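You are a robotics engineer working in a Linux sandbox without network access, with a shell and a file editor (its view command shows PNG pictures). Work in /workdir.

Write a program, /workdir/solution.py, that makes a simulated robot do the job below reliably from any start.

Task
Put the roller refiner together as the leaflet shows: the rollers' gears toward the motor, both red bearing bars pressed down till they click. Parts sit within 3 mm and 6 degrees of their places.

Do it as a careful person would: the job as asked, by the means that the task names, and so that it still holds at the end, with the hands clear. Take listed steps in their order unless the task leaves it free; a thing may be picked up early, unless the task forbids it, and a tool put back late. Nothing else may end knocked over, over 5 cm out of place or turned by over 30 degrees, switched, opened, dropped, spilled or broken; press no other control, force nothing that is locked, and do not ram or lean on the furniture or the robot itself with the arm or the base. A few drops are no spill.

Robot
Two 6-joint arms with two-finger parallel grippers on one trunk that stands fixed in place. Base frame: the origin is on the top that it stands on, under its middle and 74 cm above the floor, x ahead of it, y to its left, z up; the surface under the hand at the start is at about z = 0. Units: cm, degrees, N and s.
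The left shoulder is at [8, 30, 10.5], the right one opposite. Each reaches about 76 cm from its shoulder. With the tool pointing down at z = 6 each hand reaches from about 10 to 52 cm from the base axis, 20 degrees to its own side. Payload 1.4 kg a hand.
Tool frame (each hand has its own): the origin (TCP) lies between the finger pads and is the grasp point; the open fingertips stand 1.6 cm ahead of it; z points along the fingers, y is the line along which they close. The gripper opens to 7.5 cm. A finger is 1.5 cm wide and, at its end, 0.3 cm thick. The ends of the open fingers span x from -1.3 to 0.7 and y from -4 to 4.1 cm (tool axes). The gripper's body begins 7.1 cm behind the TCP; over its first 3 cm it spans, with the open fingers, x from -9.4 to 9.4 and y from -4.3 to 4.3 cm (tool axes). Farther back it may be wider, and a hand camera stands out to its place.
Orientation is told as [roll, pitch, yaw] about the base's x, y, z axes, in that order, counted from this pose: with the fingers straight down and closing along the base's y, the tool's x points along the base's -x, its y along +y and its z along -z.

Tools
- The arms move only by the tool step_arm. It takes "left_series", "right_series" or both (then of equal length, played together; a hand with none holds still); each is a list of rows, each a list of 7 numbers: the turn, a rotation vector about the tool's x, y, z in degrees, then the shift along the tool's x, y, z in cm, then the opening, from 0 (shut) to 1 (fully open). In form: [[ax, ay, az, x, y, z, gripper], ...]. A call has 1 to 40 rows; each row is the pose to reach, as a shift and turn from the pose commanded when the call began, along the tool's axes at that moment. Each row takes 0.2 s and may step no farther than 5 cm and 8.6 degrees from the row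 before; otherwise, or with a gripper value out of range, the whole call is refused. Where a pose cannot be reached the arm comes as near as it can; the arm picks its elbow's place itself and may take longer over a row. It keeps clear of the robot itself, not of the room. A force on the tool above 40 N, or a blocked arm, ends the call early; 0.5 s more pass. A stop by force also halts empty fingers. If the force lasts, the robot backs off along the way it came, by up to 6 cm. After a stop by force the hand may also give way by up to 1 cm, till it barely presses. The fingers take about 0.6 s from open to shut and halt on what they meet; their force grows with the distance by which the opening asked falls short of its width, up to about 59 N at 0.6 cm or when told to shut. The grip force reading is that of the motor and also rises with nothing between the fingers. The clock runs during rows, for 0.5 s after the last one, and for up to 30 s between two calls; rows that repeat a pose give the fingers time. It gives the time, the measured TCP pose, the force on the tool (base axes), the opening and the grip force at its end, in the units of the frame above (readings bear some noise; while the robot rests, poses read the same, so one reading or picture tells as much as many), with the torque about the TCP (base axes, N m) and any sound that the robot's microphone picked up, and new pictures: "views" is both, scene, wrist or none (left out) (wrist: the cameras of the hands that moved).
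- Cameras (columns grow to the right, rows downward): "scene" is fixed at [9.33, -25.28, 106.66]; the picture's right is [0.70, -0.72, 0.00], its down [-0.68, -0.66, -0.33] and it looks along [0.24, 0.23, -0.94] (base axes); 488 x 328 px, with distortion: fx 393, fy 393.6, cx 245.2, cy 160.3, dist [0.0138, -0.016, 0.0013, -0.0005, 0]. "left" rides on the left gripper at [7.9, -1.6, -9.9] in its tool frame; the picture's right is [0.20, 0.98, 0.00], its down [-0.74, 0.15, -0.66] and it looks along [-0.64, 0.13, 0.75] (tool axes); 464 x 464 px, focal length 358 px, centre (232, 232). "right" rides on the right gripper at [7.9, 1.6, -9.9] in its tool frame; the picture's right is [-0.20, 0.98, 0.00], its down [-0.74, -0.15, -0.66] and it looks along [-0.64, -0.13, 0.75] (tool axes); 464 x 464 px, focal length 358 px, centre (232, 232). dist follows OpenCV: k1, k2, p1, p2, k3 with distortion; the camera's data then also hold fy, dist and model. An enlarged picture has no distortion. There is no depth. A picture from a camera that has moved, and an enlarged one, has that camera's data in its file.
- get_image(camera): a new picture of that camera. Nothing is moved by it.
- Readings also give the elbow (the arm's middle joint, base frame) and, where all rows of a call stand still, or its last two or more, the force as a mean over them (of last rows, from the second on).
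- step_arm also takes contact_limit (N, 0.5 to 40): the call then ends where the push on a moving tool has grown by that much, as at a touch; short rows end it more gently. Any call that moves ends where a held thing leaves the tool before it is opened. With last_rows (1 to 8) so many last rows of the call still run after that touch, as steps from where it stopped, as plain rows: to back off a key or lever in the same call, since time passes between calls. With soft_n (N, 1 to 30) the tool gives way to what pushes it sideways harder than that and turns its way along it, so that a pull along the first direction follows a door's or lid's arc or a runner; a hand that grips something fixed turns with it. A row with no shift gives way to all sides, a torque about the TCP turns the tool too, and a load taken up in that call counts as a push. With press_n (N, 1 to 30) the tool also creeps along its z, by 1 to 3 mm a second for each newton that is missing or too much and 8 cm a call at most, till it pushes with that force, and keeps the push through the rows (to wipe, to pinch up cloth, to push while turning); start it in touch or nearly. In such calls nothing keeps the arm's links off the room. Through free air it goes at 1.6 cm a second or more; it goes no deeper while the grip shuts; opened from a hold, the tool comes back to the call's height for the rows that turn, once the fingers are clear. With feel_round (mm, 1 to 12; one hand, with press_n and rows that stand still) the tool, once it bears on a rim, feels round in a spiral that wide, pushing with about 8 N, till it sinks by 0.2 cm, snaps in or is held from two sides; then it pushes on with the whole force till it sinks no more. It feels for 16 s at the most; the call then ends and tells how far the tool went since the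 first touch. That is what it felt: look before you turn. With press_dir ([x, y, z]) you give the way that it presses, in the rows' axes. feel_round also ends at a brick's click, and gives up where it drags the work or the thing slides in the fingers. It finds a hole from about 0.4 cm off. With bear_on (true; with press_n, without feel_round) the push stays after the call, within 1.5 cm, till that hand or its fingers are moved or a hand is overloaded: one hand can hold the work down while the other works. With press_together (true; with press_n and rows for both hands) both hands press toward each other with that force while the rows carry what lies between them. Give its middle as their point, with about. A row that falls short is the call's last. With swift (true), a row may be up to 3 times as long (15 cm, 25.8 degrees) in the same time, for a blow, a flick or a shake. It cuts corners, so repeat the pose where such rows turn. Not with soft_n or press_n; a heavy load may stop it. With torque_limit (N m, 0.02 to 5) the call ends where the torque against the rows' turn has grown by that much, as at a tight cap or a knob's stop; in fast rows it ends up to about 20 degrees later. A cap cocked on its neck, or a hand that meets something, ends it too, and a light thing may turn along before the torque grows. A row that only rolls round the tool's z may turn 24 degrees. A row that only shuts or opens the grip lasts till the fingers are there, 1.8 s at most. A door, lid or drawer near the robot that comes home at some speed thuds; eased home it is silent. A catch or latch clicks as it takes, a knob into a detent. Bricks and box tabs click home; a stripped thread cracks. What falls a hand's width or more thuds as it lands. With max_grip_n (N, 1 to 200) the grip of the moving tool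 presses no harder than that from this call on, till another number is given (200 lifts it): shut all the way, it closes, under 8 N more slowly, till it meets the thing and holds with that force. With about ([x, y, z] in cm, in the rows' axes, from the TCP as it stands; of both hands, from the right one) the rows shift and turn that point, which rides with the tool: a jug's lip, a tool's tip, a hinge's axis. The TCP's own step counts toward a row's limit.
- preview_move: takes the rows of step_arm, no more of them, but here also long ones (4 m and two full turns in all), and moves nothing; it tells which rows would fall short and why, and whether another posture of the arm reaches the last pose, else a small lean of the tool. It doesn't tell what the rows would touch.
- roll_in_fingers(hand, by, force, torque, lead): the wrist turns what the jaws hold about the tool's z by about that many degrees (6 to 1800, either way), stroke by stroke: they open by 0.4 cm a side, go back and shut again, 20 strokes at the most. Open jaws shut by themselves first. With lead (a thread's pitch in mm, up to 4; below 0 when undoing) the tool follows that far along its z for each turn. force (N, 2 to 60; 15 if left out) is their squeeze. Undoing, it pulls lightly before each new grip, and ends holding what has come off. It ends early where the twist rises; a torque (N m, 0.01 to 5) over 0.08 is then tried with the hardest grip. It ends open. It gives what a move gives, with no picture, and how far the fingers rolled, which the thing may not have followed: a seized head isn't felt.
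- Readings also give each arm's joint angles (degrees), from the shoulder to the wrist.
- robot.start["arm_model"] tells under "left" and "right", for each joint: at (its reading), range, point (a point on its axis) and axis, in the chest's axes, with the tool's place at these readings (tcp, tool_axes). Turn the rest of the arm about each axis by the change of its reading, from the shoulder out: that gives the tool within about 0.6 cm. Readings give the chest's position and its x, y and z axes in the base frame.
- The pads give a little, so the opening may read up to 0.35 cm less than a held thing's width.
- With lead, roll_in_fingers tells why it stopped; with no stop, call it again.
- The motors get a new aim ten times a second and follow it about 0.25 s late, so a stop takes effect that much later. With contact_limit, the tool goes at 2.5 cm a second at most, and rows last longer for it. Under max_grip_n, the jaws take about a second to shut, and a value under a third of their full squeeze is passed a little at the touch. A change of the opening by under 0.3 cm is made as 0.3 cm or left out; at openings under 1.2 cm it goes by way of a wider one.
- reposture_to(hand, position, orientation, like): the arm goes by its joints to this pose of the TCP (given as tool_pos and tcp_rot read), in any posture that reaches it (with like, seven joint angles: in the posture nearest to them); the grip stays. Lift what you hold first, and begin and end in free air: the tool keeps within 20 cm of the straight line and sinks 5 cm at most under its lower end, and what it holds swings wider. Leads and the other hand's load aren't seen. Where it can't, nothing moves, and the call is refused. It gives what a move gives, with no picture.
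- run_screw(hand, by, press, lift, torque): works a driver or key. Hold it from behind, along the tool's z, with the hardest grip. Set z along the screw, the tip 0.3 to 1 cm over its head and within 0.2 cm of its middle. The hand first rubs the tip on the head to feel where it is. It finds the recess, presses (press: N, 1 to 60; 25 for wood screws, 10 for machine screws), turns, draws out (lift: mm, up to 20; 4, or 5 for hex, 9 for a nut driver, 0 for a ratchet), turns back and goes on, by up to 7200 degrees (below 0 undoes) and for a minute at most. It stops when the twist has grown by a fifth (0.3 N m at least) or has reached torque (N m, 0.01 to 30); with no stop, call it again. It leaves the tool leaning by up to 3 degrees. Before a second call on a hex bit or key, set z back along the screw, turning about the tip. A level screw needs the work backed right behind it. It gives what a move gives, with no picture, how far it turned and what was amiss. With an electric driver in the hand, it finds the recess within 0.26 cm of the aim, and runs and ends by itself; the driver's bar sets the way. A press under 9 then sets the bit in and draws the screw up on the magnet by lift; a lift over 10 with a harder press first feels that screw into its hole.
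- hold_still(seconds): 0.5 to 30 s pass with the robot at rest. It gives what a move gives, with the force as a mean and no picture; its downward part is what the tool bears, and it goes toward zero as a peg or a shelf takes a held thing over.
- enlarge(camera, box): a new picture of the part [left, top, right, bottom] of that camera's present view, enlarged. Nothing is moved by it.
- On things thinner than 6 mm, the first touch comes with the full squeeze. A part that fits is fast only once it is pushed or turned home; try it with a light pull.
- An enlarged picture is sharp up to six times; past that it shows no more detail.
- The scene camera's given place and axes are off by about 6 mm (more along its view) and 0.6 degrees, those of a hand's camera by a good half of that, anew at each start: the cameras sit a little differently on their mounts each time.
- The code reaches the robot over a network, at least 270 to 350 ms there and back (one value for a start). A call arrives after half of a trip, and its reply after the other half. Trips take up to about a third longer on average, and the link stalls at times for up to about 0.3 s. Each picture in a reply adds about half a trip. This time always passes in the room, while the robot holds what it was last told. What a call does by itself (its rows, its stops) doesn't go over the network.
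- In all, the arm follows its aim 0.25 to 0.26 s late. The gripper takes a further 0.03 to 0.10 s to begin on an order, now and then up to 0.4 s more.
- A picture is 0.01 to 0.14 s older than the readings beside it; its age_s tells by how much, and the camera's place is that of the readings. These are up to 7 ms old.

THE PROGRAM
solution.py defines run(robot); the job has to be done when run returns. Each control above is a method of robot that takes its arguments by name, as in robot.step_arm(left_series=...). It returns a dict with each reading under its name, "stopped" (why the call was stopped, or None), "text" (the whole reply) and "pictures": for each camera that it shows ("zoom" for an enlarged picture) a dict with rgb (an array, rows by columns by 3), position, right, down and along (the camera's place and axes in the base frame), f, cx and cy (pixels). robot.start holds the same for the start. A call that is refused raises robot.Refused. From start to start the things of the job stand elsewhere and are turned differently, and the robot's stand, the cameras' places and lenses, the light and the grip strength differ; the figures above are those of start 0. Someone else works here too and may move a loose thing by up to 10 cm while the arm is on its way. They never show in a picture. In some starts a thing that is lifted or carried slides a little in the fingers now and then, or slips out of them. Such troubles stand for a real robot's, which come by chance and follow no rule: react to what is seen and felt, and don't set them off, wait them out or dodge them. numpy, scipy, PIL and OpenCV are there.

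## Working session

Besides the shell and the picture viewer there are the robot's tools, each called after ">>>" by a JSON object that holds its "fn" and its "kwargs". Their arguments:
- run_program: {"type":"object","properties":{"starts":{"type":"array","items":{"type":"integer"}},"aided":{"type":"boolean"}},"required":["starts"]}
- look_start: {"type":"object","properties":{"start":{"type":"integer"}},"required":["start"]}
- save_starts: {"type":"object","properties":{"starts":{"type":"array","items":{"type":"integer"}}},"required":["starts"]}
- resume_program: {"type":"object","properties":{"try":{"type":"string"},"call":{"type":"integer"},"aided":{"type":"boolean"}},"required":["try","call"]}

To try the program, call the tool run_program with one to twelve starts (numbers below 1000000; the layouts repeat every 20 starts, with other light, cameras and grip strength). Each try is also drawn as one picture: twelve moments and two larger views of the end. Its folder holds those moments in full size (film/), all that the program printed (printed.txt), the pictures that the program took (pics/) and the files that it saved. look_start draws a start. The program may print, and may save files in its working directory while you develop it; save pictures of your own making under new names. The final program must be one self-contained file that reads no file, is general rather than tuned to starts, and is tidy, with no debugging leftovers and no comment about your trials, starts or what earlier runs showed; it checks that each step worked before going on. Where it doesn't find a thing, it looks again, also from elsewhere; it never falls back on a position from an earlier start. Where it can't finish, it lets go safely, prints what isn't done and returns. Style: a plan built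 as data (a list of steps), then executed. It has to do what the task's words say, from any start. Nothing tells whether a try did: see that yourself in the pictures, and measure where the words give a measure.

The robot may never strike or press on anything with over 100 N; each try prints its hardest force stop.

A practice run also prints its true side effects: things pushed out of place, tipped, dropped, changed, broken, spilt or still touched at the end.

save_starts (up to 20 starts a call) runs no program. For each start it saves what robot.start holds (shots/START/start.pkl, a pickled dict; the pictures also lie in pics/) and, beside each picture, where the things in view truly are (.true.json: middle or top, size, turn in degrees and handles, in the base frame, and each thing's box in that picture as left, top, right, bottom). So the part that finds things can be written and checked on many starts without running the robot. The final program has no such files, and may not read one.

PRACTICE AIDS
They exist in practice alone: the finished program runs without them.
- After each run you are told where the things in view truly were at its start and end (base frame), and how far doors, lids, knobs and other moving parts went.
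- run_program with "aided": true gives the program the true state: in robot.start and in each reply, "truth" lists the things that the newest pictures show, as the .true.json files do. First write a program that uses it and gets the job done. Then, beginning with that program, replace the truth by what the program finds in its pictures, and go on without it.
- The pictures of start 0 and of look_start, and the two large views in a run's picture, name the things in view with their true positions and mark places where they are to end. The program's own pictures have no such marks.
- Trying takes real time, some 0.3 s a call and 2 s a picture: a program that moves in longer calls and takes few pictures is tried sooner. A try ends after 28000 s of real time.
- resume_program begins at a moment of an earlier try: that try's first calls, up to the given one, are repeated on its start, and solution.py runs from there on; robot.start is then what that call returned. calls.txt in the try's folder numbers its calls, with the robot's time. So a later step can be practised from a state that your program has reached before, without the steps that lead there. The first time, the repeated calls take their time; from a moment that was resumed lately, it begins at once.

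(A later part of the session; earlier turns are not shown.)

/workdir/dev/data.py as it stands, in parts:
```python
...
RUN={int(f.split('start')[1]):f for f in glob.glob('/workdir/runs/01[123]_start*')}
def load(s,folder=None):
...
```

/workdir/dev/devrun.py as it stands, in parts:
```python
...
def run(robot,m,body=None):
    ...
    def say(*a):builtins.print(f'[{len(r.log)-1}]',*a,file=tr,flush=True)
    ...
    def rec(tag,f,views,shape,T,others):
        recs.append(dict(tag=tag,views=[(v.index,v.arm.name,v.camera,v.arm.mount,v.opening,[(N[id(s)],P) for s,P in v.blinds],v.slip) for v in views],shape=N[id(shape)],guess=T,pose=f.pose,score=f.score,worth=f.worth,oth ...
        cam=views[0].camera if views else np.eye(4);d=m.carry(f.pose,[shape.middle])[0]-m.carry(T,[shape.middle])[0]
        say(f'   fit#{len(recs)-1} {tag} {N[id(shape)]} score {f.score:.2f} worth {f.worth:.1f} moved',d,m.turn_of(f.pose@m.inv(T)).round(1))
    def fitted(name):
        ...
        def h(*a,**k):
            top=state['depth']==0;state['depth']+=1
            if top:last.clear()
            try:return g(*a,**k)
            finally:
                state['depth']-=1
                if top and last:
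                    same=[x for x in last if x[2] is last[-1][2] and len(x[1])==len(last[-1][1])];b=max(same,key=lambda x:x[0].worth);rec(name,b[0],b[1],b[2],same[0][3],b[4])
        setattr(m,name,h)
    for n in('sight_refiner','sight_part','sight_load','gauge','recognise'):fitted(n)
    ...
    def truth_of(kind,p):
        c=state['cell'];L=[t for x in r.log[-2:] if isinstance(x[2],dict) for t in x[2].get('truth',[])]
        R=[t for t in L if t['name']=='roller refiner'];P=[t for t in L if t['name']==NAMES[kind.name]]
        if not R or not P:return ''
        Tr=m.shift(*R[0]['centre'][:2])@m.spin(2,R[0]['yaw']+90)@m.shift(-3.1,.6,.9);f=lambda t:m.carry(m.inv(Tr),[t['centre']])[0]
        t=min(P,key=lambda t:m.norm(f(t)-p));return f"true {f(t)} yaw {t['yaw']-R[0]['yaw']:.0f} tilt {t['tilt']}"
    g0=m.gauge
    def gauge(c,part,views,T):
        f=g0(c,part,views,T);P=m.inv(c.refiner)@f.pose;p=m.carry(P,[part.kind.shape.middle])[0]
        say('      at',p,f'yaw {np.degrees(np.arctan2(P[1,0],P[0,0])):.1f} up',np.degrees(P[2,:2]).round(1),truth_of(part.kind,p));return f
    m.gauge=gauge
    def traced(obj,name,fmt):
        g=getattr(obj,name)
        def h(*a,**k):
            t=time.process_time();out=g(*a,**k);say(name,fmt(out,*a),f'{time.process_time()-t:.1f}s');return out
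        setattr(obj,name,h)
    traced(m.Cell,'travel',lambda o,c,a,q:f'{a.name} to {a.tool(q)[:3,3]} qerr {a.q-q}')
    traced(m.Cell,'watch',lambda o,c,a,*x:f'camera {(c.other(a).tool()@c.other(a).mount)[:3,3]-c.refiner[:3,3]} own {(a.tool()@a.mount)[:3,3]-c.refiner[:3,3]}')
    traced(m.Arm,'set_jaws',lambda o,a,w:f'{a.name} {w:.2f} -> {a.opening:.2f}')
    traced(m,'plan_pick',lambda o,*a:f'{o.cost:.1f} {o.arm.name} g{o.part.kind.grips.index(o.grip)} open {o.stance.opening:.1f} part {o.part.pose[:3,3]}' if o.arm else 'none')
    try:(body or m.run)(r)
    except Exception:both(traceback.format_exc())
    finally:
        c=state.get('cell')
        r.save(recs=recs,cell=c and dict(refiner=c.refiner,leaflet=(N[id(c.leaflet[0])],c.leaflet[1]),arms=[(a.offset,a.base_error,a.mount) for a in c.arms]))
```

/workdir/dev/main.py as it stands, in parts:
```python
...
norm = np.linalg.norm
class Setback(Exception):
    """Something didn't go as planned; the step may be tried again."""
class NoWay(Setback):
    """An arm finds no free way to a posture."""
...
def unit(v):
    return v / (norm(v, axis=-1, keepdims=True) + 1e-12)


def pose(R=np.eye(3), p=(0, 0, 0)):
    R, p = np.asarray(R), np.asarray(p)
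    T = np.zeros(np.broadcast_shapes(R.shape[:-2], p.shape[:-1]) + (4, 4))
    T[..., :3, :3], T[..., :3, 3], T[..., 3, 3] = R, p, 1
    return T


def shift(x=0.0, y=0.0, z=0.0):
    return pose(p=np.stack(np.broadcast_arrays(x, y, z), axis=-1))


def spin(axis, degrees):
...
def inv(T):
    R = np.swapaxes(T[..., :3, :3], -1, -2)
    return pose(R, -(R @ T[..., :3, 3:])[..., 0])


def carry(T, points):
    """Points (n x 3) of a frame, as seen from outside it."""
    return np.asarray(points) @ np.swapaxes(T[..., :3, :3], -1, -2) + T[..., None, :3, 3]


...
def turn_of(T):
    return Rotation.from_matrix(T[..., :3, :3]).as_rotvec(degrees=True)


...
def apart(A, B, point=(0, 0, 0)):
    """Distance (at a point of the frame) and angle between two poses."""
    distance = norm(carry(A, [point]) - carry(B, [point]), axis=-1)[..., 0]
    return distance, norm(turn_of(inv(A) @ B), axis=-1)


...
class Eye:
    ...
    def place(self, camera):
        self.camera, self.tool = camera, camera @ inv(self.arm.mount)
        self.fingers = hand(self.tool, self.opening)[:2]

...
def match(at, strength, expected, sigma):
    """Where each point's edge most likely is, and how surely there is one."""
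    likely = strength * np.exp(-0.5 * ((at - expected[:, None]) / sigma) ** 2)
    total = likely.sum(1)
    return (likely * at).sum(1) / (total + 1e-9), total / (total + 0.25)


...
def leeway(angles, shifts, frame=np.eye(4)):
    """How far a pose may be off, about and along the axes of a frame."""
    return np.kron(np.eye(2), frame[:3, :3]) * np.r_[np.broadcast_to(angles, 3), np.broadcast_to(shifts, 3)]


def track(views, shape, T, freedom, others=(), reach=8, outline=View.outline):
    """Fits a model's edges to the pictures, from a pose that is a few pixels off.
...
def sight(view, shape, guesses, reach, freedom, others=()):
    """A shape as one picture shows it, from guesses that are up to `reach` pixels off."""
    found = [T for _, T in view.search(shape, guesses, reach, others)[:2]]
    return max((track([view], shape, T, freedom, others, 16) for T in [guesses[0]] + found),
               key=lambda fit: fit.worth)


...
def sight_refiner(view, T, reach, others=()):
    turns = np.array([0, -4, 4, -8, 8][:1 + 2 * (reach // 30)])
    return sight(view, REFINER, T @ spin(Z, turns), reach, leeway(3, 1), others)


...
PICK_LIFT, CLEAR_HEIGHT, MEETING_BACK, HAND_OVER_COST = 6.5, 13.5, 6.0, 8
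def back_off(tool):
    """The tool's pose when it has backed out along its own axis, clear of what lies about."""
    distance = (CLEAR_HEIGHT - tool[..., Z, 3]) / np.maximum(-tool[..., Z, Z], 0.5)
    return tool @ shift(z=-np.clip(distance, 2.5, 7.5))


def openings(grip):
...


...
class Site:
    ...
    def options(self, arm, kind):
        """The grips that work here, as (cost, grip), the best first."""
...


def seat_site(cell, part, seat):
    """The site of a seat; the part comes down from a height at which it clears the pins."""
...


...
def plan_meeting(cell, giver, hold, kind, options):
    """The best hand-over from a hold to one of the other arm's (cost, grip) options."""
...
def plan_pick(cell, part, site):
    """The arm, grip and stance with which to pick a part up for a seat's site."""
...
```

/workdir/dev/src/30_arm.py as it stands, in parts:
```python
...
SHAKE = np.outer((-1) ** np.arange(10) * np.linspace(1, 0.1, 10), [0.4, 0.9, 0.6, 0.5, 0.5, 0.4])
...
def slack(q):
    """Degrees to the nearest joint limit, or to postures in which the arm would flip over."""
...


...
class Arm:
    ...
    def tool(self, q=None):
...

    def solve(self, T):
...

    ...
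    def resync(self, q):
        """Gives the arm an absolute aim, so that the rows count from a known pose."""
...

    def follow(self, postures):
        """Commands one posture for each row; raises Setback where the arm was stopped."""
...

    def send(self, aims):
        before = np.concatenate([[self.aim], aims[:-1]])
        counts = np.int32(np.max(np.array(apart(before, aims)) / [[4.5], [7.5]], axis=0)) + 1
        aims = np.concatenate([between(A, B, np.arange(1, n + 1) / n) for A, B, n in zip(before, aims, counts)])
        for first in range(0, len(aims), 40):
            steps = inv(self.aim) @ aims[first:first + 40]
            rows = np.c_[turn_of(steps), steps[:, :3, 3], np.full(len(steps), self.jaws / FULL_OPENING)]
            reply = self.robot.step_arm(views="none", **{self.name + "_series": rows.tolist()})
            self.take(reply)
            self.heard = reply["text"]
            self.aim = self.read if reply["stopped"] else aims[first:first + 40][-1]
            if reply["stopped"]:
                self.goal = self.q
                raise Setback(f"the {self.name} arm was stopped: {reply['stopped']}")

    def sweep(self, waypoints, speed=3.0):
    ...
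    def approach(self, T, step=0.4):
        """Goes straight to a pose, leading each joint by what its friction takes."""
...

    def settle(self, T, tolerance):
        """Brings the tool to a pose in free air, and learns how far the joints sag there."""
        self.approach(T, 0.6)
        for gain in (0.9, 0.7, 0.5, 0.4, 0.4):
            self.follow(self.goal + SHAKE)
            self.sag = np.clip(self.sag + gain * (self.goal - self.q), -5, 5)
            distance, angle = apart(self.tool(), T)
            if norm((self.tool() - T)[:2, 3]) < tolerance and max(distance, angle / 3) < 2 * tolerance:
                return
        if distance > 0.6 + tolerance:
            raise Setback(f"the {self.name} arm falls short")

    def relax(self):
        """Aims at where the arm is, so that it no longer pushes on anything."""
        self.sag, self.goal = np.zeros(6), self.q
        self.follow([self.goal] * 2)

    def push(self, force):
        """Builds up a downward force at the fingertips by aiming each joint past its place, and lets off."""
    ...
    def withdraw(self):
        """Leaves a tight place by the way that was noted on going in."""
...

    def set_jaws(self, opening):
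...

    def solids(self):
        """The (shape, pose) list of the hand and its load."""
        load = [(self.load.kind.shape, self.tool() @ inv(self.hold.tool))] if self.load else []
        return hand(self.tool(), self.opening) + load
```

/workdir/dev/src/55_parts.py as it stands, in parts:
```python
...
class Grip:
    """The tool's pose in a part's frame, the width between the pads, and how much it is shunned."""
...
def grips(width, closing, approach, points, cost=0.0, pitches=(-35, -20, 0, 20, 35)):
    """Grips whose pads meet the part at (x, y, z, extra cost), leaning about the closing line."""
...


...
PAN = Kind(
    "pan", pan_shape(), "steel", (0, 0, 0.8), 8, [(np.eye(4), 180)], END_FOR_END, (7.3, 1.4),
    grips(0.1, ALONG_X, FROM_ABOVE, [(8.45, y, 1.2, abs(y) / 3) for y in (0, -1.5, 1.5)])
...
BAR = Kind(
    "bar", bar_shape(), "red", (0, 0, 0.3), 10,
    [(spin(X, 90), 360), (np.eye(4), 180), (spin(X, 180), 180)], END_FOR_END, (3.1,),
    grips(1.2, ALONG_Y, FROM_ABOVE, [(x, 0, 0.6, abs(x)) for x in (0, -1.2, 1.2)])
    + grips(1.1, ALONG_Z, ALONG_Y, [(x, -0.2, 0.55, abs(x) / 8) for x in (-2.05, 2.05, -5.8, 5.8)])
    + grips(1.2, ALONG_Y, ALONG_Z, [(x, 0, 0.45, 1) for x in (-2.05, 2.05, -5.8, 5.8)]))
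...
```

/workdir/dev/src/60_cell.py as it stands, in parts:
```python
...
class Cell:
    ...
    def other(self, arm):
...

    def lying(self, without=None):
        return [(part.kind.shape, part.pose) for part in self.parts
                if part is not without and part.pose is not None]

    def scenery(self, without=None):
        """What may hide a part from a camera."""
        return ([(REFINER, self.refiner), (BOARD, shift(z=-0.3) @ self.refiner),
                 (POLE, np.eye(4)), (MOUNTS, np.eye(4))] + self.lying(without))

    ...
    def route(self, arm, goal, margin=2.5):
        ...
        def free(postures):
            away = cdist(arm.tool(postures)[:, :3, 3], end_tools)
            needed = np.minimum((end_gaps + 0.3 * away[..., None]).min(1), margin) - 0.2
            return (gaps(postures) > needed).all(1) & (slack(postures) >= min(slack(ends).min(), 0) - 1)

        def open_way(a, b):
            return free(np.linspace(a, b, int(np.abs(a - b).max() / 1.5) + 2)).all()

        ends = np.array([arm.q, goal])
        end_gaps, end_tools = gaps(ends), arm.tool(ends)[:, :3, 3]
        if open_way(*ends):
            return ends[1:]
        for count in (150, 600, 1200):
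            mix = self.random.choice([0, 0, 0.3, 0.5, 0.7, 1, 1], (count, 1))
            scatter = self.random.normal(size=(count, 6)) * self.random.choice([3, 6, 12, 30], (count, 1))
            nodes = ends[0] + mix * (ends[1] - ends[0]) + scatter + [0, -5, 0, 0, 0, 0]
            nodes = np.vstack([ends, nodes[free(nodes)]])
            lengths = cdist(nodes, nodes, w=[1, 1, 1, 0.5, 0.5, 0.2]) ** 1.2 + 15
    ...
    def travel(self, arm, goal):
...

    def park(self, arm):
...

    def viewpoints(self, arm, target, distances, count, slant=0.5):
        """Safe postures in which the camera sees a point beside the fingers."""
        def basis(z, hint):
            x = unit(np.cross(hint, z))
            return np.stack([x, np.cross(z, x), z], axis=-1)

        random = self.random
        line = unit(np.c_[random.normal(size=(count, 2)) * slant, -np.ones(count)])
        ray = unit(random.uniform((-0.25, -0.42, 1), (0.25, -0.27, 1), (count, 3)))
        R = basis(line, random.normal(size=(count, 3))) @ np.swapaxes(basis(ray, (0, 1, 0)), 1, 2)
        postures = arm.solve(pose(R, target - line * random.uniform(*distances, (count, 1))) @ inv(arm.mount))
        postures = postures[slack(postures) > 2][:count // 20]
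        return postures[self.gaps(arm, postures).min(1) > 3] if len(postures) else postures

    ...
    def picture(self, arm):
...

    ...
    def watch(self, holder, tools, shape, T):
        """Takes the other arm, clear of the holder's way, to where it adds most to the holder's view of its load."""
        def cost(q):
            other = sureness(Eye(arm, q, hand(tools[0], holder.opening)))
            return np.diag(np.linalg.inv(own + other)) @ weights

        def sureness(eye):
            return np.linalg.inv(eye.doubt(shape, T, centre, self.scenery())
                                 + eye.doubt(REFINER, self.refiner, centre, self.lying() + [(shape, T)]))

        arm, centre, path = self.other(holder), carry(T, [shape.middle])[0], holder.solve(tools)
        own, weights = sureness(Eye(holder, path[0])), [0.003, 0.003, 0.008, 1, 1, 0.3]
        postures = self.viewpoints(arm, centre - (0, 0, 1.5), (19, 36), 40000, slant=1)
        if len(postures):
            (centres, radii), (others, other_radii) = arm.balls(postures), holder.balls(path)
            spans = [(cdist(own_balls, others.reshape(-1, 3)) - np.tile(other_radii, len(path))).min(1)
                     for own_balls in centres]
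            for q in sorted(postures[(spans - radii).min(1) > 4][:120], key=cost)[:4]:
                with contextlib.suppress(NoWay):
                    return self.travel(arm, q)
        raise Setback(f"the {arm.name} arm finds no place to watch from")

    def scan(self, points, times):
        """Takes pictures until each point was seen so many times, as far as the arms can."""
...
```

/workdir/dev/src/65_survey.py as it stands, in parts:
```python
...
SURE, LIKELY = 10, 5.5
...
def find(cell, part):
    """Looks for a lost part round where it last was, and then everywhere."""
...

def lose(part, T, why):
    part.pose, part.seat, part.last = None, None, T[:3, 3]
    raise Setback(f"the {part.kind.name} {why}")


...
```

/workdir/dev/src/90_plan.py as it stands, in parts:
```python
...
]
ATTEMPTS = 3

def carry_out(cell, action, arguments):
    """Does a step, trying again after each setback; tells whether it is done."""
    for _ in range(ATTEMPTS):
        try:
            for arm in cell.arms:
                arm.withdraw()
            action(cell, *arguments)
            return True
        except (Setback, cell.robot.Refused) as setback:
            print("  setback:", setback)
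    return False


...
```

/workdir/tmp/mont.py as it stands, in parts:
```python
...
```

```bash
cd /workdir && cat > tmp/u4.py <<'E'
from data import *
L=pickle.load(open('runs/019_start4/log.pkl','rb'))['log']
for i in range(94,99):print(i,L[i][2]['left_opening'],L[i][2]['left_grasp_force'],[ (t['centre'],t['tilt']) for t in L[i][2]['truth'] if t['name']=='drip pan'])
print(L[95][2]['text'][-500:])
E
./py tmp/u4.py
python3 - <<'E'
p='/workdir/dev/src/30_arm.py';s=open(p).read()
s=s.replace('''            self.aim = self.read if reply["stopped"] else aims[first:first + 40][-1]
            if reply["stopped"]:
                self.goal = self.q
                raise Setback(f"the {self.name} arm was stopped: {reply['stopped']}")
''','''            if reply["stopped"] or "out of reach" in self.heard:
                self.aim, self.goal = self.read, self.q
                raise Setback(f"the {self.name} arm was stopped: {reply['stopped'] or 'out of reach'}")
            self.aim = aims[first:first + 40][-1]
''')
a=s.index("    def settle(");b=s.index("    def relax(")
s=s[:a]+'''    def settle(self, T, tolerance):
        """Brings the tool to a pose in free air, and learns how far the joints sag there."""
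        self.approach(T, 0.6)
        for gain in (0.9, 0.7, 0.5, 0.4, 0.4):
            self.follow(self.goal + SHAKE)
            self.sag += gain * np.clip(self.goal - self.q, -4 * gain, 4 * gain)
            distance, angle = apart(self.tool(), T)
            if norm((self.tool() - T)[:2, 3]) < tolerance and max(distance, angle / 3) < 2 * tolerance:
                return
            if gain < 0.7 and distance > 0.5 + tolerance:
                raise Setback(f"the {self.name} arm falls short")

'''+s[b:]
s=s.replace('''    def solids(self):''','''    def grips(self, width):
        """Whether the shut fingers stand as they would on something of that width."""
        return max(width - 0.45, 0.08) < self.opening < width + 0.35

    def solids(self):''')
open(p,'w').write(s)

p='/workdir/dev/src/60_cell.py';s=open(p).read()
s=s.replace('''        ends = np.array([arm.q, goal])
''','''        if slack(goal) < 0:
            raise NoWay(f"the {arm.name} arm doesn't reach there")
        ends = np.array([arm.q, goal])
''')
s=s.replace('''                    return self.travel(arm, q)
        raise Setback(f"the {arm.name} arm finds no place to watch from")
''','''                    self.travel(arm, q)
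                    return [arm]
        return []
''')
s=s.replace('''"""Takes the other arm, clear of the holder's way, to where it adds most to the holder's view of its load."""''','''"""Takes the other arm, clear of the holder's way, to where it adds most to the holder's view.

        Gives a list of that arm, which is empty where it finds no such place.
        """''')
s=s.replace("def viewpoints(self, arm, target, distances, count, slant=0.5):","def viewpoints(self, arm, target, distances, count, slant=0.5, spread=1):")
s=s.replace("ray = unit(random.uniform((-0.25, -0.42, 1), (0.25, -0.27, 1), (count, 3)))","ray = unit((0, -0.34, 1) + spread * random.uniform(-1, 1, (count, 3)) * (0.25, 0.08, 0))")
s=s.replace("40000, slant=1)","40000, slant=1, spread=1.6)")
open(p,'w').write(s)

p='/workdir/dev/src/65_survey.py';s=open(p).read()
i=s.index("def lose(")
s=s[:i]+'''def lose(part, T):
    part.pose, part.seat, part.last = None, None, T[:3, 3]


def sight_part(views, part, T, others):
    """The fit of a part that the last of some close views should show about at a pose."""
    turns = pose(p=T[:3, 3]) @ spin(Z, np.array([0, -5, 5])) @ pose(T[:3, :3])
    fit = sight(views[-1], part.kind.shape, turns, 30, leeway(2, 0.3), others)
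    if len(views) > 1:
        both = max((track(views, part.kind.shape, guess, leeway(2, 0.3), others) for guess in (T, fit.pose)),
                   key=lambda fit: fit.worth)
        return both if both.score > 0.7 * fit.score else fit
    return fit


def refit(views, shape, guesses, others):
    """Fits a part near the first guess; a looser fit counts only where the views clearly favour it."""
    near = track(views, shape, guesses[0], leeway(0.8, 0.12), others, 6)
    far = max((track(views, shape, T, leeway(2.5, 0.35), others, 14) for T in guesses), key=lambda fit: fit.worth)
    return far if far.worth > near.worth + 0.5 else near


def seat_error(kind, T, seat):
    """How far a pose is shifted from a seat, and the angle to the nearest of its alike poses."""
    middles = carry(np.array([T, seat]), [kind.shape.middle])[:, 0]
    return middles[0] - middles[1], apart(seat @ kind.alike, T)[1].min()


def anchored(cell, arms):
    """Pictures whose cameras are placed by the refiner in them; those that don't show it are left out."""
    views, loads = [], [load for arm in cell.arms for load in arm.solids()[4:]]
    for view in map(cell.picture, arms):
        fit = sight_refiner(view, cell.refiner, 25, cell.lying() + loads)
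        if fit.worth > LIKELY:
            view.place(cell.refiner @ inv(fit.pose) @ view.camera)
            view.slip = 0.4
            views.append(view)
    return views


def gauge(cell, part, views, guesses):
    """The fit of a part on or over the refiner, from poses that are unsure along the first view."""
    ray = unit(guesses[-1][:3, 3] - views[0].camera[:3, 3])
    guesses = guesses + [shift(*depth * ray) @ guesses[-1] for depth in (-0.5, 0.5)]
    return refit(views, part.kind.shape, guesses, cell.scenery(part))
'''
open(p,'w').write(s)

p='/workdir/dev/src/55_parts.py';s=open(p).read()
s=s.replace("END_FOR_END, (7.3, 1.4),","END_FOR_END, (7.3, 1.0),")
open(p,'w').write(s)
E
cat > dev/src/80_skills.py <<'E'


# ------------------------------------------------------------------ skills

HOVER = 2.6
SEARCH = [(0, 0), (0, 0), (0.2, 0), (-0.2, 0), (0, 0.2), (0, -0.2)]


def close_in(cell, arm, part, T, grip):
    """Steers an open hand onto a part by its camera, from where it stands backed off, and shuts it."""
    arm.way_out, lying, views, others = arm.tool(), part.pose is not None, [], cell.scenery(part)
    for tolerance in (0.25, 0.1):
        views.append(cell.picture(arm))
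        views[-1].slip = 0.6
        fit = sight_part(views, part, T, others)
        if fit.worth < LIKELY:
            lose(part, T)
            raise Setback(f"the {part.kind.name} isn't where it was")
        distance, angle = apart(T, fit.pose, grip.tool[:3, 3])
        T = fit.pose
        if lying:
            part.pose = T
            if distance > 1.2 or angle > 8:
                raise Setback(f"the {part.kind.name} lies a little differently")
        arm.settle(T @ grip.tool @ shift(z=-HOVER), tolerance)
    arm.approach(T @ grip.tool)
    opening, hold = arm.jaws, inv(T) @ arm.tool()
    arm.set_jaws(0)
    fit = sight_load(cell, arm, part, centred(hold, grip))
    if not arm.grips(grip.width) or fit.worth < LIKELY * 0.7:
        arm.set_jaws(opening)
        raise Setback(f"the fingers didn't close on the {part.kind.name} as they should")
    return Grip(inv(fit.pose) @ arm.tool(), grip.width)


def centred(hold, grip):
    """A hold after the pads have pulled the part into their middle and in line with them."""
    off = inv(grip.tool) @ hold
    return grip.tool @ shift(off[X, 3], 0, off[Z, 3]) @ spin(Y, turn_of(off)[Y])


def sight_load(cell, arm, part, hold):
    """The fit of a part in an arm's fingers, which it may have slid in."""
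    view = cell.picture(arm)
    return refit([view], part.kind.shape, [view.tool @ inv(hold)], cell.scenery(part))


def pick_up(cell, pick):
    part, arm, grip, stance = pick.part, pick.arm, pick.grip, pick.stance
    cell.park(cell.other(arm))
    arm.jaws, part.pose = stance.opening, stance.pose
    cell.shunned[arm, grip] += 1
    cell.travel(arm, arm.solve(back_off(part.pose @ grip.tool)))
    arm.hold = close_in(cell, arm, part, part.pose, grip)
    cell.shunned[arm, grip] -= 1
    arm.load, part.pose, part.seat = part, None, None
    arm.way_out = shift(z=PICK_LIFT) @ arm.tool()
    arm.withdraw()


def hand_over(cell, giver, site):
    """Passes a part to the other hand, in a grip with which that one can seat it."""
    part, taker = giver.load, cell.other(giver)
    meeting = plan_meeting(cell, giver, giver.hold, part.kind, site.options(taker, part.kind))
    if meeting.posture is None:
        raise Setback(f"there is no way to pass the {part.kind.name} on")
    cell.park(taker)
    cell.travel(giver, meeting.posture)
    T, grip = sight_load(cell, giver, part, giver.hold.tool).pose, Grip(meeting.tool, meeting.grip.width)
    giver.hold = Grip(inv(T) @ giver.tool(), giver.hold.width)
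    taker.jaws = openings(grip)[0]
    cell.travel(taker, taker.solve(T @ grip.tool @ shift(z=-MEETING_BACK)))
    taker.hold = close_in(cell, taker, part, T, grip)
    taker.load, taker.way_out, giver.load = part, None, None
    giver.relax()
    giver.way_out = giver.tool() @ shift(z=-MEETING_BACK)
    giver.set_jaws(openings(giver.hold)[0])
    giver.withdraw()
    cell.park(giver)


class Insertion:
    """Lowers a held part onto its seat, gate by gate, as the cameras of both arms see it."""

    def __init__(self, cell, arm, site):
        self.cell, self.arm, self.part, self.kind, self.lift = cell, arm, arm.load, arm.load.kind, site.lift
        self.stance, self.hold = site.stance(arm, arm.hold), arm.hold.tool
        self.seat, self.eyes = shift(z=-0.2) @ self.stance.pose, [arm]

    def tool_at(self, height, aside=(0, 0)):
        return shift(*aside, height) @ self.seat @ self.hold

    def measure(self):
        """The part's pose. The hold is reckoned from it, which takes in what the arm reads wrongly."""
        arm, views = self.arm, anchored(self.cell, self.eyes)
        T, own = arm.tool() @ inv(self.hold), [view for view in views if view.arm is arm]
        if views:
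            fit = gauge(self.cell, self.part, views, [T] + [view.tool @ inv(arm.hold.tool) for view in own])
            if fit.worth > LIKELY:
                T, self.hold = fit.pose, inv(fit.pose) @ arm.tool()
                for view in own:
                    arm.hold = Grip(inv(T) @ view.tool, arm.hold.width)
        return T

    def offsets(self, tool):
        """How far the part's corners are from where a pose of the tool would have them."""
        corners = carry(inv(self.hold), self.kind.shape.corners)
        return carry(self.arm.tool(), corners) - carry(tool, corners)

    def line_up(self, height, aside):
        for _ in range(3):
            self.measure()
            off = np.abs(self.offsets(self.tool_at(height, aside)) * (1, 1, 0.4)).max()
            if off > 0.1:
                self.arm.settle(self.tool_at(height, aside), 0.06)
            if off < 0.4:
                return

    def lower(self, high, low, aside):
        """Goes down in short steps; tells whether nothing held the part up."""
        for height in np.linspace(high, low, int((high - low) / 1.1) + 2)[1:]:
            self.arm.approach(self.tool_at(height, aside))
            if self.offsets(self.tool_at(height))[:, Z].max() > 0.5:
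                return False
        return True

    def is_down(self):
        error, angle = seat_error(self.kind, self.measure(), self.seat)
        print("down", self.kind.name, error, angle)
        return norm(error[:2]) < 0.2 and error[Z] < (0.9 if self.kind is BAR else 0.3) and angle < 5

    def run(self):
        cell, arm, gates = self.cell, self.arm, self.kind.gates
        cell.park(cell.other(arm))
        cell.travel(arm, arm.solve(self.tool_at(self.lift)))
        arm.settle(self.tool_at(self.lift), 0.3)
        way = [self.tool_at(gates[0]), self.tool_at(self.lift), self.tool_at(0), back_off(self.tool_at(0))]
        self.eyes += cell.watch(arm, np.array(way), self.kind.shape, shift(z=gates[0]) @ self.seat)
        heights = [self.lift, *gates, -0.3]
        for high, low in zip(heights, heights[1:]):
            for aside in SEARCH:
                self.line_up(high, aside)
                arm.way_out = self.tool_at(self.lift)
                free = self.lower(high, low, aside)
                if free if low > 0 else self.is_down():
                    break
                arm.approach(self.tool_at(high))
            else:
                raise Setback(f"the {self.kind.name} doesn't go in")


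def let_go(arm, opening):
    arm.relax()
    part = arm.load
    part.pose, arm.load = arm.tool() @ inv(arm.hold.tool), None
    arm.way_out = back_off(arm.tool())
    arm.set_jaws(opening)
    arm.withdraw()


def recover(cell):
    """Brings the arms into free air, and notes a part that has left the fingers."""
    for arm in cell.arms:
        if arm.load and not arm.grips(arm.hold.width):
            if arm.opening < max(arm.hold.width - 0.45, 0.1):
                lose(arm.load, arm.tool() @ inv(arm.hold.tool))
                arm.load = None
        arm.relax()
        arm.withdraw()
        arm.resync(arm.q)


def fit_part(cell, kind, seat):
    """Picks up a part of that kind, regrips it where need be, and sets it into its seat."""
    arm = next((arm for arm in cell.arms if arm.load), None)
    if arm is None:
        loose = [part for part in cell.parts if part.kind is kind and part.seat is None]
        for part in loose:
            if part.pose is None:
                find(cell, part)
        pick = min((plan_pick(cell, part, seat_site(cell, part, seat)) for part in loose),
                   key=lambda pick: pick.cost)
        if pick.arm is None:
            raise Setback(f"there is no way to grip the {kind.name}")
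        pick_up(cell, pick)
        arm = pick.arm
    part = arm.load
    site = seat_site(cell, part, seat)
    if site.stance(arm, arm.hold).cost > HAND_OVER_COST + 12:
        hand_over(cell, arm, site)
        arm = cell.other(arm)
    if site.stance(arm, arm.hold).pose is None:
        raise Setback(f"the {kind.name} can't be seated as it is held")
    insertion = Insertion(cell, arm, site)
    insertion.run()
    if kind is BAR:
        arm.relax()
        print("click", [line for line in arm.push(25).split("\n") if "click" in line or "force" in line])
    let_go(arm, insertion.stance.opening)
    part.pose = insertion.seat
    fit = gauge(cell, part, anchored(cell, insertion.eyes), [part.pose])
    print(kind.name, "error", seat_error(kind, fit.pose, cell.refiner @ seat), fit.score, fit.worth)
    part.seat = seat
E
python3 - <<'E'
p='/workdir/dev/src/90_plan.py';s=open(p).read()
s=s.replace('''    for _ in range(ATTEMPTS):
        try:
            for arm in cell.arms:
                arm.withdraw()
''','''    for attempt in range(ATTEMPTS):
        try:
            if attempt:
                recover(cell)
''').replace("ATTEMPTS = 3","ATTEMPTS = 4")
open(p,'w').write(s)
p='/workdir/dev/devrun.py';s=open(p).read()
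s=s.replace('''            try:return g(*a,**k)
            finally:
                state['depth']-=1
                if top and last:
                    same=[x for x in last if x[2] is last[-1][2] and len(x[1])==len(last[-1][1])];b=max(same,key=lambda x:x[0].worth);rec(name,b[0],b[1],b[2],same[0][3],b[4])
''','''            out=None
            try:out=g(*a,**k);return out
            finally:
                state['depth']-=1
                if top and last:
                    same=[x for x in last if x[0] is out] or [max(last,key=lambda x:x[0].worth)];b=same[0];rec(name,b[0],b[1],b[2],last[0][3],b[4])
''')
s=s.replace('''    m.gauge=gauge
''','''    m.gauge=gauge
    g1=m.sight_load
    def sight_load(c,arm,part,hold):
        f=g1(c,arm,part,hold);P=m.inv(c.refiner)@f.pose;p=m.carry(P,[part.kind.shape.middle])[0]
        say('      at',p,f'yaw {np.degrees(np.arctan2(P[1,0],P[0,0])):.1f} up',np.degrees(P[2,:2]).round(1),truth_of(part.kind,p));return f
    m.sight_load=sight_load
''')
s=s.replace("L=[t for x in r.log[-2:] if isinstance(x[2],dict) for t in x[2].get('truth',[])]","L=r.log[-1][2].get('truth',[])").replace("R=[t for t in L if t['name']=='roller refiner'];","R=state['R']=[t for t in L if t['name']=='roller refiner'] or state.get('R');")
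open(p,'w').write(s)
E
./py -c "import main"
```

```text
94 0.2 56.1 [([15.7, 28.3, 0.9], 0)]
95 0.0 40.2 [([15.7, 28.3, 0.8], 0)]
96 0.0 39.9 [([15.7, 28.3, 0.8], 0)]
97 0.0 39.7 [([15.7, 28.3, 0.8], 0)]
98 0.0 39.9 [([15.7, 28.3, 0.8], 0)]
cp_rot: [0.2, -39.8, -35.1]
right_wrist_force: [0.6, 0.1, 1.9]
right_moment: [0.07, 0.05, -0.01]
right_opening: 2.52
right_grasp_force: 0.0
right_joint angles: [-34.9, -25.2, 0.0, 95.8, 69.5, 90.0, 0.2]
right_elbow: [-1.6, -24.7, 34.4]
left joints allow a turn about the tool's z of: [30.0, -50.0]
chest position: [0.01, 0.01, 10.51]
chest axes: [[1.0, 0.0, 0.0], [0.0, 1.0, 0.0], [0.0, 0.0, 1.0]]
stopped in row 6 (left hand): the held thing left the tool; the commanded pose is now the measured one
```

>>> {"fn": "run_program", "kwargs": {"starts": [0,2,3], "aided": true}}

```text
start 0: the program ran to its end; ended at 689 s after 325 calls; force stops 0; side effects: none; picture: runs/021_start0/film.png
truly, at the start (base frame, cm): drip pan middle [30.3, 23.0, 1.7], turned -90.0 degrees; refiner roller middle [42.6, 16.0, 4.0], turned -90.0 degrees; refiner roller middle [42.6, 23.0, 4.0], turned -90.0 degrees; refiner roller middle [42.6, 30.0, 4.0], turned -90.0 degrees; feed hopper middle [45.2, -21.7, 3.0], turned -66.0 degrees; take-off chute middle [49.5, -39.2, 1.7], turned 82.0 degrees; bearing bar middle [36.3, -25.3, 1.5], turned -99.0 degrees; bearing bar middle [15.2, -9.2, 0.6], turned -123.0 degrees; roller refiner middle [38.1, -2.1, 6.2], turned -90.0 degrees; roller kit board middle [37.5, -2.5, 2.2], turned -90.0 degrees; refiner leaflet middle [65.5, 1.2, 13.3], turned -93.0 degrees
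truly, at the end (base frame, cm): drip pan middle [35.2, -1.5, 3.1], turned -89.0 degrees; refiner roller middle [35.2, -1.6, 6.5], turned -90.0 degrees; refiner roller middle [35.1, 2.5, 6.5], turned -90.0 degrees; refiner roller middle [35.2, -5.6, 6.5], turned -90.0 degrees; feed hopper middle [45.2, -21.7, 3.0], turned -66.0 degrees; take-off chute middle [49.5, -39.2, 1.7], turned 82.0 degrees; bearing bar middle [36.3, -25.3, 1.5], turned -99.0 degrees; bearing bar middle [15.2, -9.2, 0.6], turned -123.0 degrees; roller refiner middle [38.1, -2.1, 6.2], turned -90.0 degrees; roller kit board middle [37.5, -2.5, 2.2], turned -90.0 degrees; refiner leaflet middle [65.5, 1.2, 13.3], turned -93.0 degrees
Step: look over the table
Step: set the pan between the walls
down pan [ 0.03 -0.07  0.14] 0.3332665727719327
pan error (array([0.15, 0.01, 0.11]), np.float64(1.2085282343755714)) 0.2645568268994217 8.087566886135386
Step: lay a roller into the chute's end slots
down roller [ 0.11 -0.02  0.02] 0.18708190872816388
roller error (array([0.1 , 0.03, 0.  ]), np.float64(0.10718498584712578)) 0.4602873636415186 12.251878718508626
Step: lay a roller into the middle slots
  setback: the left arm falls short
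down roller [ 0.12 -0.01  0.03] 0.24601199001416663
roller error (array([ 0.06, -0.07, -0.01]), np.float64(0.8756545931909854)) 0.3461827674391858 7.74558853394138
Step: lay a roller into the last slots
down roller [ 0.17 -0.03  2.11] 0.39114661435318443
down roller [ 0.17 -0.04  2.21] 0.7042563870561945
down roller [ 0.16 -0.13  2.43] 1.2289642585390341
down roller [-0.02 -0.03  0.  ] 0.23857076764426208
roller error (array([-0.01, -0.04, -0.  ]), np.float64(0.05574622222268263)) 0.44639571207743434 10.320416427774221
Step: click a bar onto the motor's wall
  setback: there is no way to grip the bar
  setback: there is no way to grip the bar
  setback: there is no way to grip the bar
  setback: there is no way to grip the bar
Not done: click a bar onto the motor's wall; click a bar onto the front wall; set the hopper on the tall pins; set the chute on the low pins
calls 326 pics 97 real 842 cpu 42

start 2: the program ran to its end; ended at 1447 s after 707 calls; force stops 0; side effects: none; picture: runs/021_start2/film.png
truly, at the start (base frame, cm): drip pan middle [19.3, 10.0, 1.7], turned -136.0 degrees; refiner roller middle [37.6, 6.0, 4.0], turned -90.0 degrees; refiner roller middle [37.6, 13.0, 4.0], turned -90.0 degrees; refiner roller middle [37.6, 20.0, 4.0], turned -90.0 degrees; feed hopper middle [36.1, -33.5, 3.0], turned 16.0 degrees; take-off chute middle [46.1, -48.7, 1.6], turned -31.0 degrees; bearing bar middle [31.6, -50.2, 1.6], turned 27.0 degrees; bearing bar middle [18.5, -39.8, 1.5], turned -78.0 degrees; roller refiner middle [33.1, -12.1, 6.2], turned -90.0 degrees; refiner leaflet middle [60.3, -7.8, 13.3], turned -89.0 degrees; roller kit board middle [32.5, -12.5, 2.2], turned -90.0 degrees
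truly, at the end (base frame, cm): drip pan middle [30.0, -11.5, 3.1], turned 90.0 degrees; refiner roller middle [30.2, -15.5, 6.5], turned -90.0 degrees; refiner roller middle [30.1, -11.4, 6.5], turned -90.0 degrees; refiner roller middle [30.0, -7.5, 6.5], turned -90.0 degrees; feed hopper middle [30.0, -9.5, 10.8], turned 90.0 degrees; take-off chute middle [29.9, -21.0, 6.2], turned -90.0 degrees; bearing bar middle [25.5, -11.5, 8.6], turned 90.0 degrees; bearing bar middle [34.3, -11.5, 8.6], turned 90.0 degrees; roller refiner middle [33.0, -12.1, 6.2], turned -90.0 degrees; roller kit board middle [32.4, -12.5, 2.2], turned -90.0 degrees
Step: look over the table
Step: set the pan between the walls
  setback: the pan doesn't go in
down pan [ 0.08 -0.03  0.06] 2.3233856259471266
pan error (array([0.07, 0.02, 0.16]), np.float64(0.46050288456736743)) 0.26657155779120395 7.551411094447725
Step: lay a roller into the chute's end slots
down roller [0.17 0.03 0.01] 0.0769467257985686
roller error (array([0.16, 0.04, 0.  ]), np.float64(0.09455951824156343)) 0.4302989587820024 10.542020018723775
Step: lay a roller into the middle slots
down roller [ 0.07 -0.01  0.03] 0.23781629878475652
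roller error (array([0.07, 0.06, 0.01]), np.float64(0.13897177730988056)) 0.3817849100391251 8.028646040341206
Step: lay a roller into the last slots
down roller [ 0.02 -0.04  0.05] 0.4768792786607587
roller error (array([ 0.01, -0.06,  0.01]), np.float64(0.2163117659954965)) 0.35050820165029045 7.104438775865491
Step: click a bar onto the motor's wall
down bar [-0.   -0.04  0.2 ] 0.6547899482835203
click ['left_wrist_force: [-0.7, 1.6, 22.4]', 'left_mean force: [-0.07, 0.02, 22.55]', 'left_grasp_force: 53.8', 'right_wrist_force: [0.7, -0.4, 1.0]', 'right_mean force: [0.44, -0.69, 1.07]', 'right_grasp_force: 0.1']
bar error (array([-0.02, -0.01,  0.03]), np.float64(0.26335735994028814)) 0.5462484833089365 18.286319233734623
Step: click a bar onto the front wall
down bar [-0.02 -0.01  0.18] 0.38884304572780826
click ['left_wrist_force: [-0.4, -1.0, 21.7]', 'left_mean force: [0.52, -1.14, 22.46]', 'left_grasp_force: 53.6', 'right_wrist_force: [-0.4, 0.1, 0.5]', 'right_mean force: [-0.33, -0.11, 0.23]', 'right_grasp_force: 0.1']
bar error (array([-0.  ,  0.01,  0.02]), np.float64(0.3405602385987041)) 0.5019799885430342 15.22780163880869
Step: set the hopper on the tall pins
  setback: the hopper doesn't go in
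down hopper [0.25 0.05 1.53] 1.717156335947866
down hopper [0.2  0.07 1.51] 1.7082388592947466
down hopper [0.2  0.05 1.76] 0.6960024409591066
down hopper [0.04 0.06 1.7 ] 0.8090945337786993
down hopper [0.01 0.13 1.73] 0.6744141480278066
down hopper [0.01 0.06 1.74] 0.8361447061121348
  setback: the hopper doesn't go in
down hopper [ 0.07 -0.    0.05] 0.2848319278276539
hopper error (array([0.09, 0.02, 0.06]), np.float64(0.16124715512113835)) 0.5030414593679063 23.883512477572488
Step: set the chute on the low pins
down chute [ 0.03 -0.03  0.05] 0.5183744709786224
chute error (array([ 0.05,  0.03, -0.  ]), np.float64(0.5226930575669845)) 0.3151984212667565 9.492377789283445
calls 708 pics 190 real 1917 cpu 78

start 3: the program ran to its end; ended at 1044 s after 485 calls; force stops 0; side effects: none; picture: runs/021_start3/film.png
truly, at the start (base frame, cm): drip pan middle [20.2, 18.4, 1.5], turned -25.0 degrees; refiner roller middle [42.6, 16.0, 4.0], turned -90.0 degrees; refiner roller middle [42.6, 23.0, 4.0], turned -90.0 degrees; refiner roller middle [42.6, 30.0, 4.0], turned -90.0 degrees; feed hopper middle [42.3, -23.6, 3.0], turned -26.0 degrees; take-off chute middle [46.2, -37.6, 2.6], turned -75.0 degrees; bearing bar middle [34.7, -34.2, 1.5], turned -117.0 degrees; bearing bar middle [15.2, -10.9, 0.6], turned -97.0 degrees; roller refiner middle [38.1, -2.1, 6.2], turned -90.0 degrees; roller kit board middle [37.5, -2.5, 2.2], turned -90.0 degrees; refiner leaflet middle [66.7, -9.5, 13.3], turned -97.0 degrees
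truly, at the end (base frame, cm): drip pan middle [35.1, -1.6, 3.1], turned 90.0 degrees; refiner roller middle [35.2, -1.5, 6.5], turned -90.0 degrees; refiner roller middle [35.3, 2.6, 6.5], turned -90.0 degrees; refiner roller middle [35.2, -5.6, 6.5], turned -90.0 degrees; feed hopper middle [35.0, 0.6, 10.8], turned -90.0 degrees; take-off chute middle [35.0, -10.9, 6.2], turned -90.0 degrees; bearing bar middle [30.6, -1.5, 8.6], turned 90.0 degrees; bearing bar middle [39.4, -1.5, 8.6], turned 90.0 degrees
Step: look over the table
Step: set the pan between the walls
down pan [ 0.14 -0.09  0.11] 0.31728841876181924
pan error (array([ 0.15, -0.12,  0.12]), np.float64(0.943455545672499)) 0.18083558850441525 3.98504837606127
Step: lay a roller into the chute's end slots
down roller [ 0.06 -0.05  0.03] 0.23541410658206824
roller error (array([ 0.06, -0.05, -0.  ]), np.float64(0.2380749365417316)) 0.41589402849074614 10.477893563272673
Step: lay a roller into the middle slots
down roller [ 0.08 -0.03  0.04] 0.6148978116249367
roller error (array([ 0.09,  0.04, -0.  ]), np.float64(0.18619610088527822)) 0.38239295771294096 9.148541016666252
Step: lay a roller into the last slots
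down roller [0.19 0.03 0.01] 0.43321427906286347
roller error (array([ 0.15,  0.02, -0.  ]), np.float64(0.18853682531413749)) 0.3054547188332274 5.997733055967217
Step: click a bar onto the motor's wall
down bar [ 0.02 -0.04  0.15] 0.1830966458591174
click ['left_wrist_force: [0.0, -1.1, 23.3]', 'left_mean force: [0.81, -1.14, 22.84]', 'left_grasp_force: 60.3', 'right_wrist_force: [0.0, -0.9, 0.5]', 'right_mean force: [0.19, -0.08, 0.41]', 'right_grasp_force: 0.0']
bar error (array([-0.02, -0.04,  0.03]), np.float64(0.09947644115473414)) 0.46826457106939384 14.772285954699722
Step: click a bar onto the front wall
down bar [ 0.05 -0.12  0.17] 0.1751021983078695
click ['left_wrist_force: [-1.5, 0.8, 22.1]', 'left_mean force: [-1.83, 1.32, 20.92]', 'left_grasp_force: 60.3', 'right_wrist_force: [1.1, 0.1, 0.9]', 'right_mean force: [0.28, 0.33, 0.95]', 'right_grasp_force: 0.1']
bar error (array([0.09, 0.02, 0.1 ]), np.float64(0.2364433224876516)) 0.5791923412140878 13.856911555628136
Step: set the hopper on the tall pins
down hopper [0.06 0.03 0.06] 0.5037837700313154
hopper error (array([0.06, 0.04, 0.01]), np.float64(0.3545946459687284)) 0.5142466873767018 18.70986922290542
Step: set the chute on the low pins
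down chute [-0.16  0.01  0.21] 1.473698505860244
chute error (array([0.03, 0.06, 0.07]), np.float64(0.5424193373587896)) 0.306444464196138 9.078165934149247
calls 486 pics 139 real 1392 cpu 69
```

```bash
cd /workdir
cat > tmp/u4.py <<'E'
from data import *
import re
for f in sorted(glob.glob('runs/'+sys.argv[1]+'*/log.pkl')):
    for i,(n,k,rep) in enumerate(pickle.load(open(f,'rb'))['log']):
        if isinstance(rep,dict) and n!='get_image' and 'text' in rep:
            for l in rep['text'].split('\n'):
                if not re.match(r'(left|right)[_ ](tool|tcp|wrist|moment|open|grasp|joint|elbow|mean)|time|chest|truth',l):print(f[5:-8],i,l[:200])
        if isinstance(rep,tuple):print(f[5:-8],i,'REFUSED',n,rep)
E
cp tmp/u4.py dev/events.py; ./py dev/events.py 021
```

```text
021_start2 395 heard: snap
021_start2 454 heard: snap
021_start3 341 heard: snap
021_start3 400 heard: snap
```

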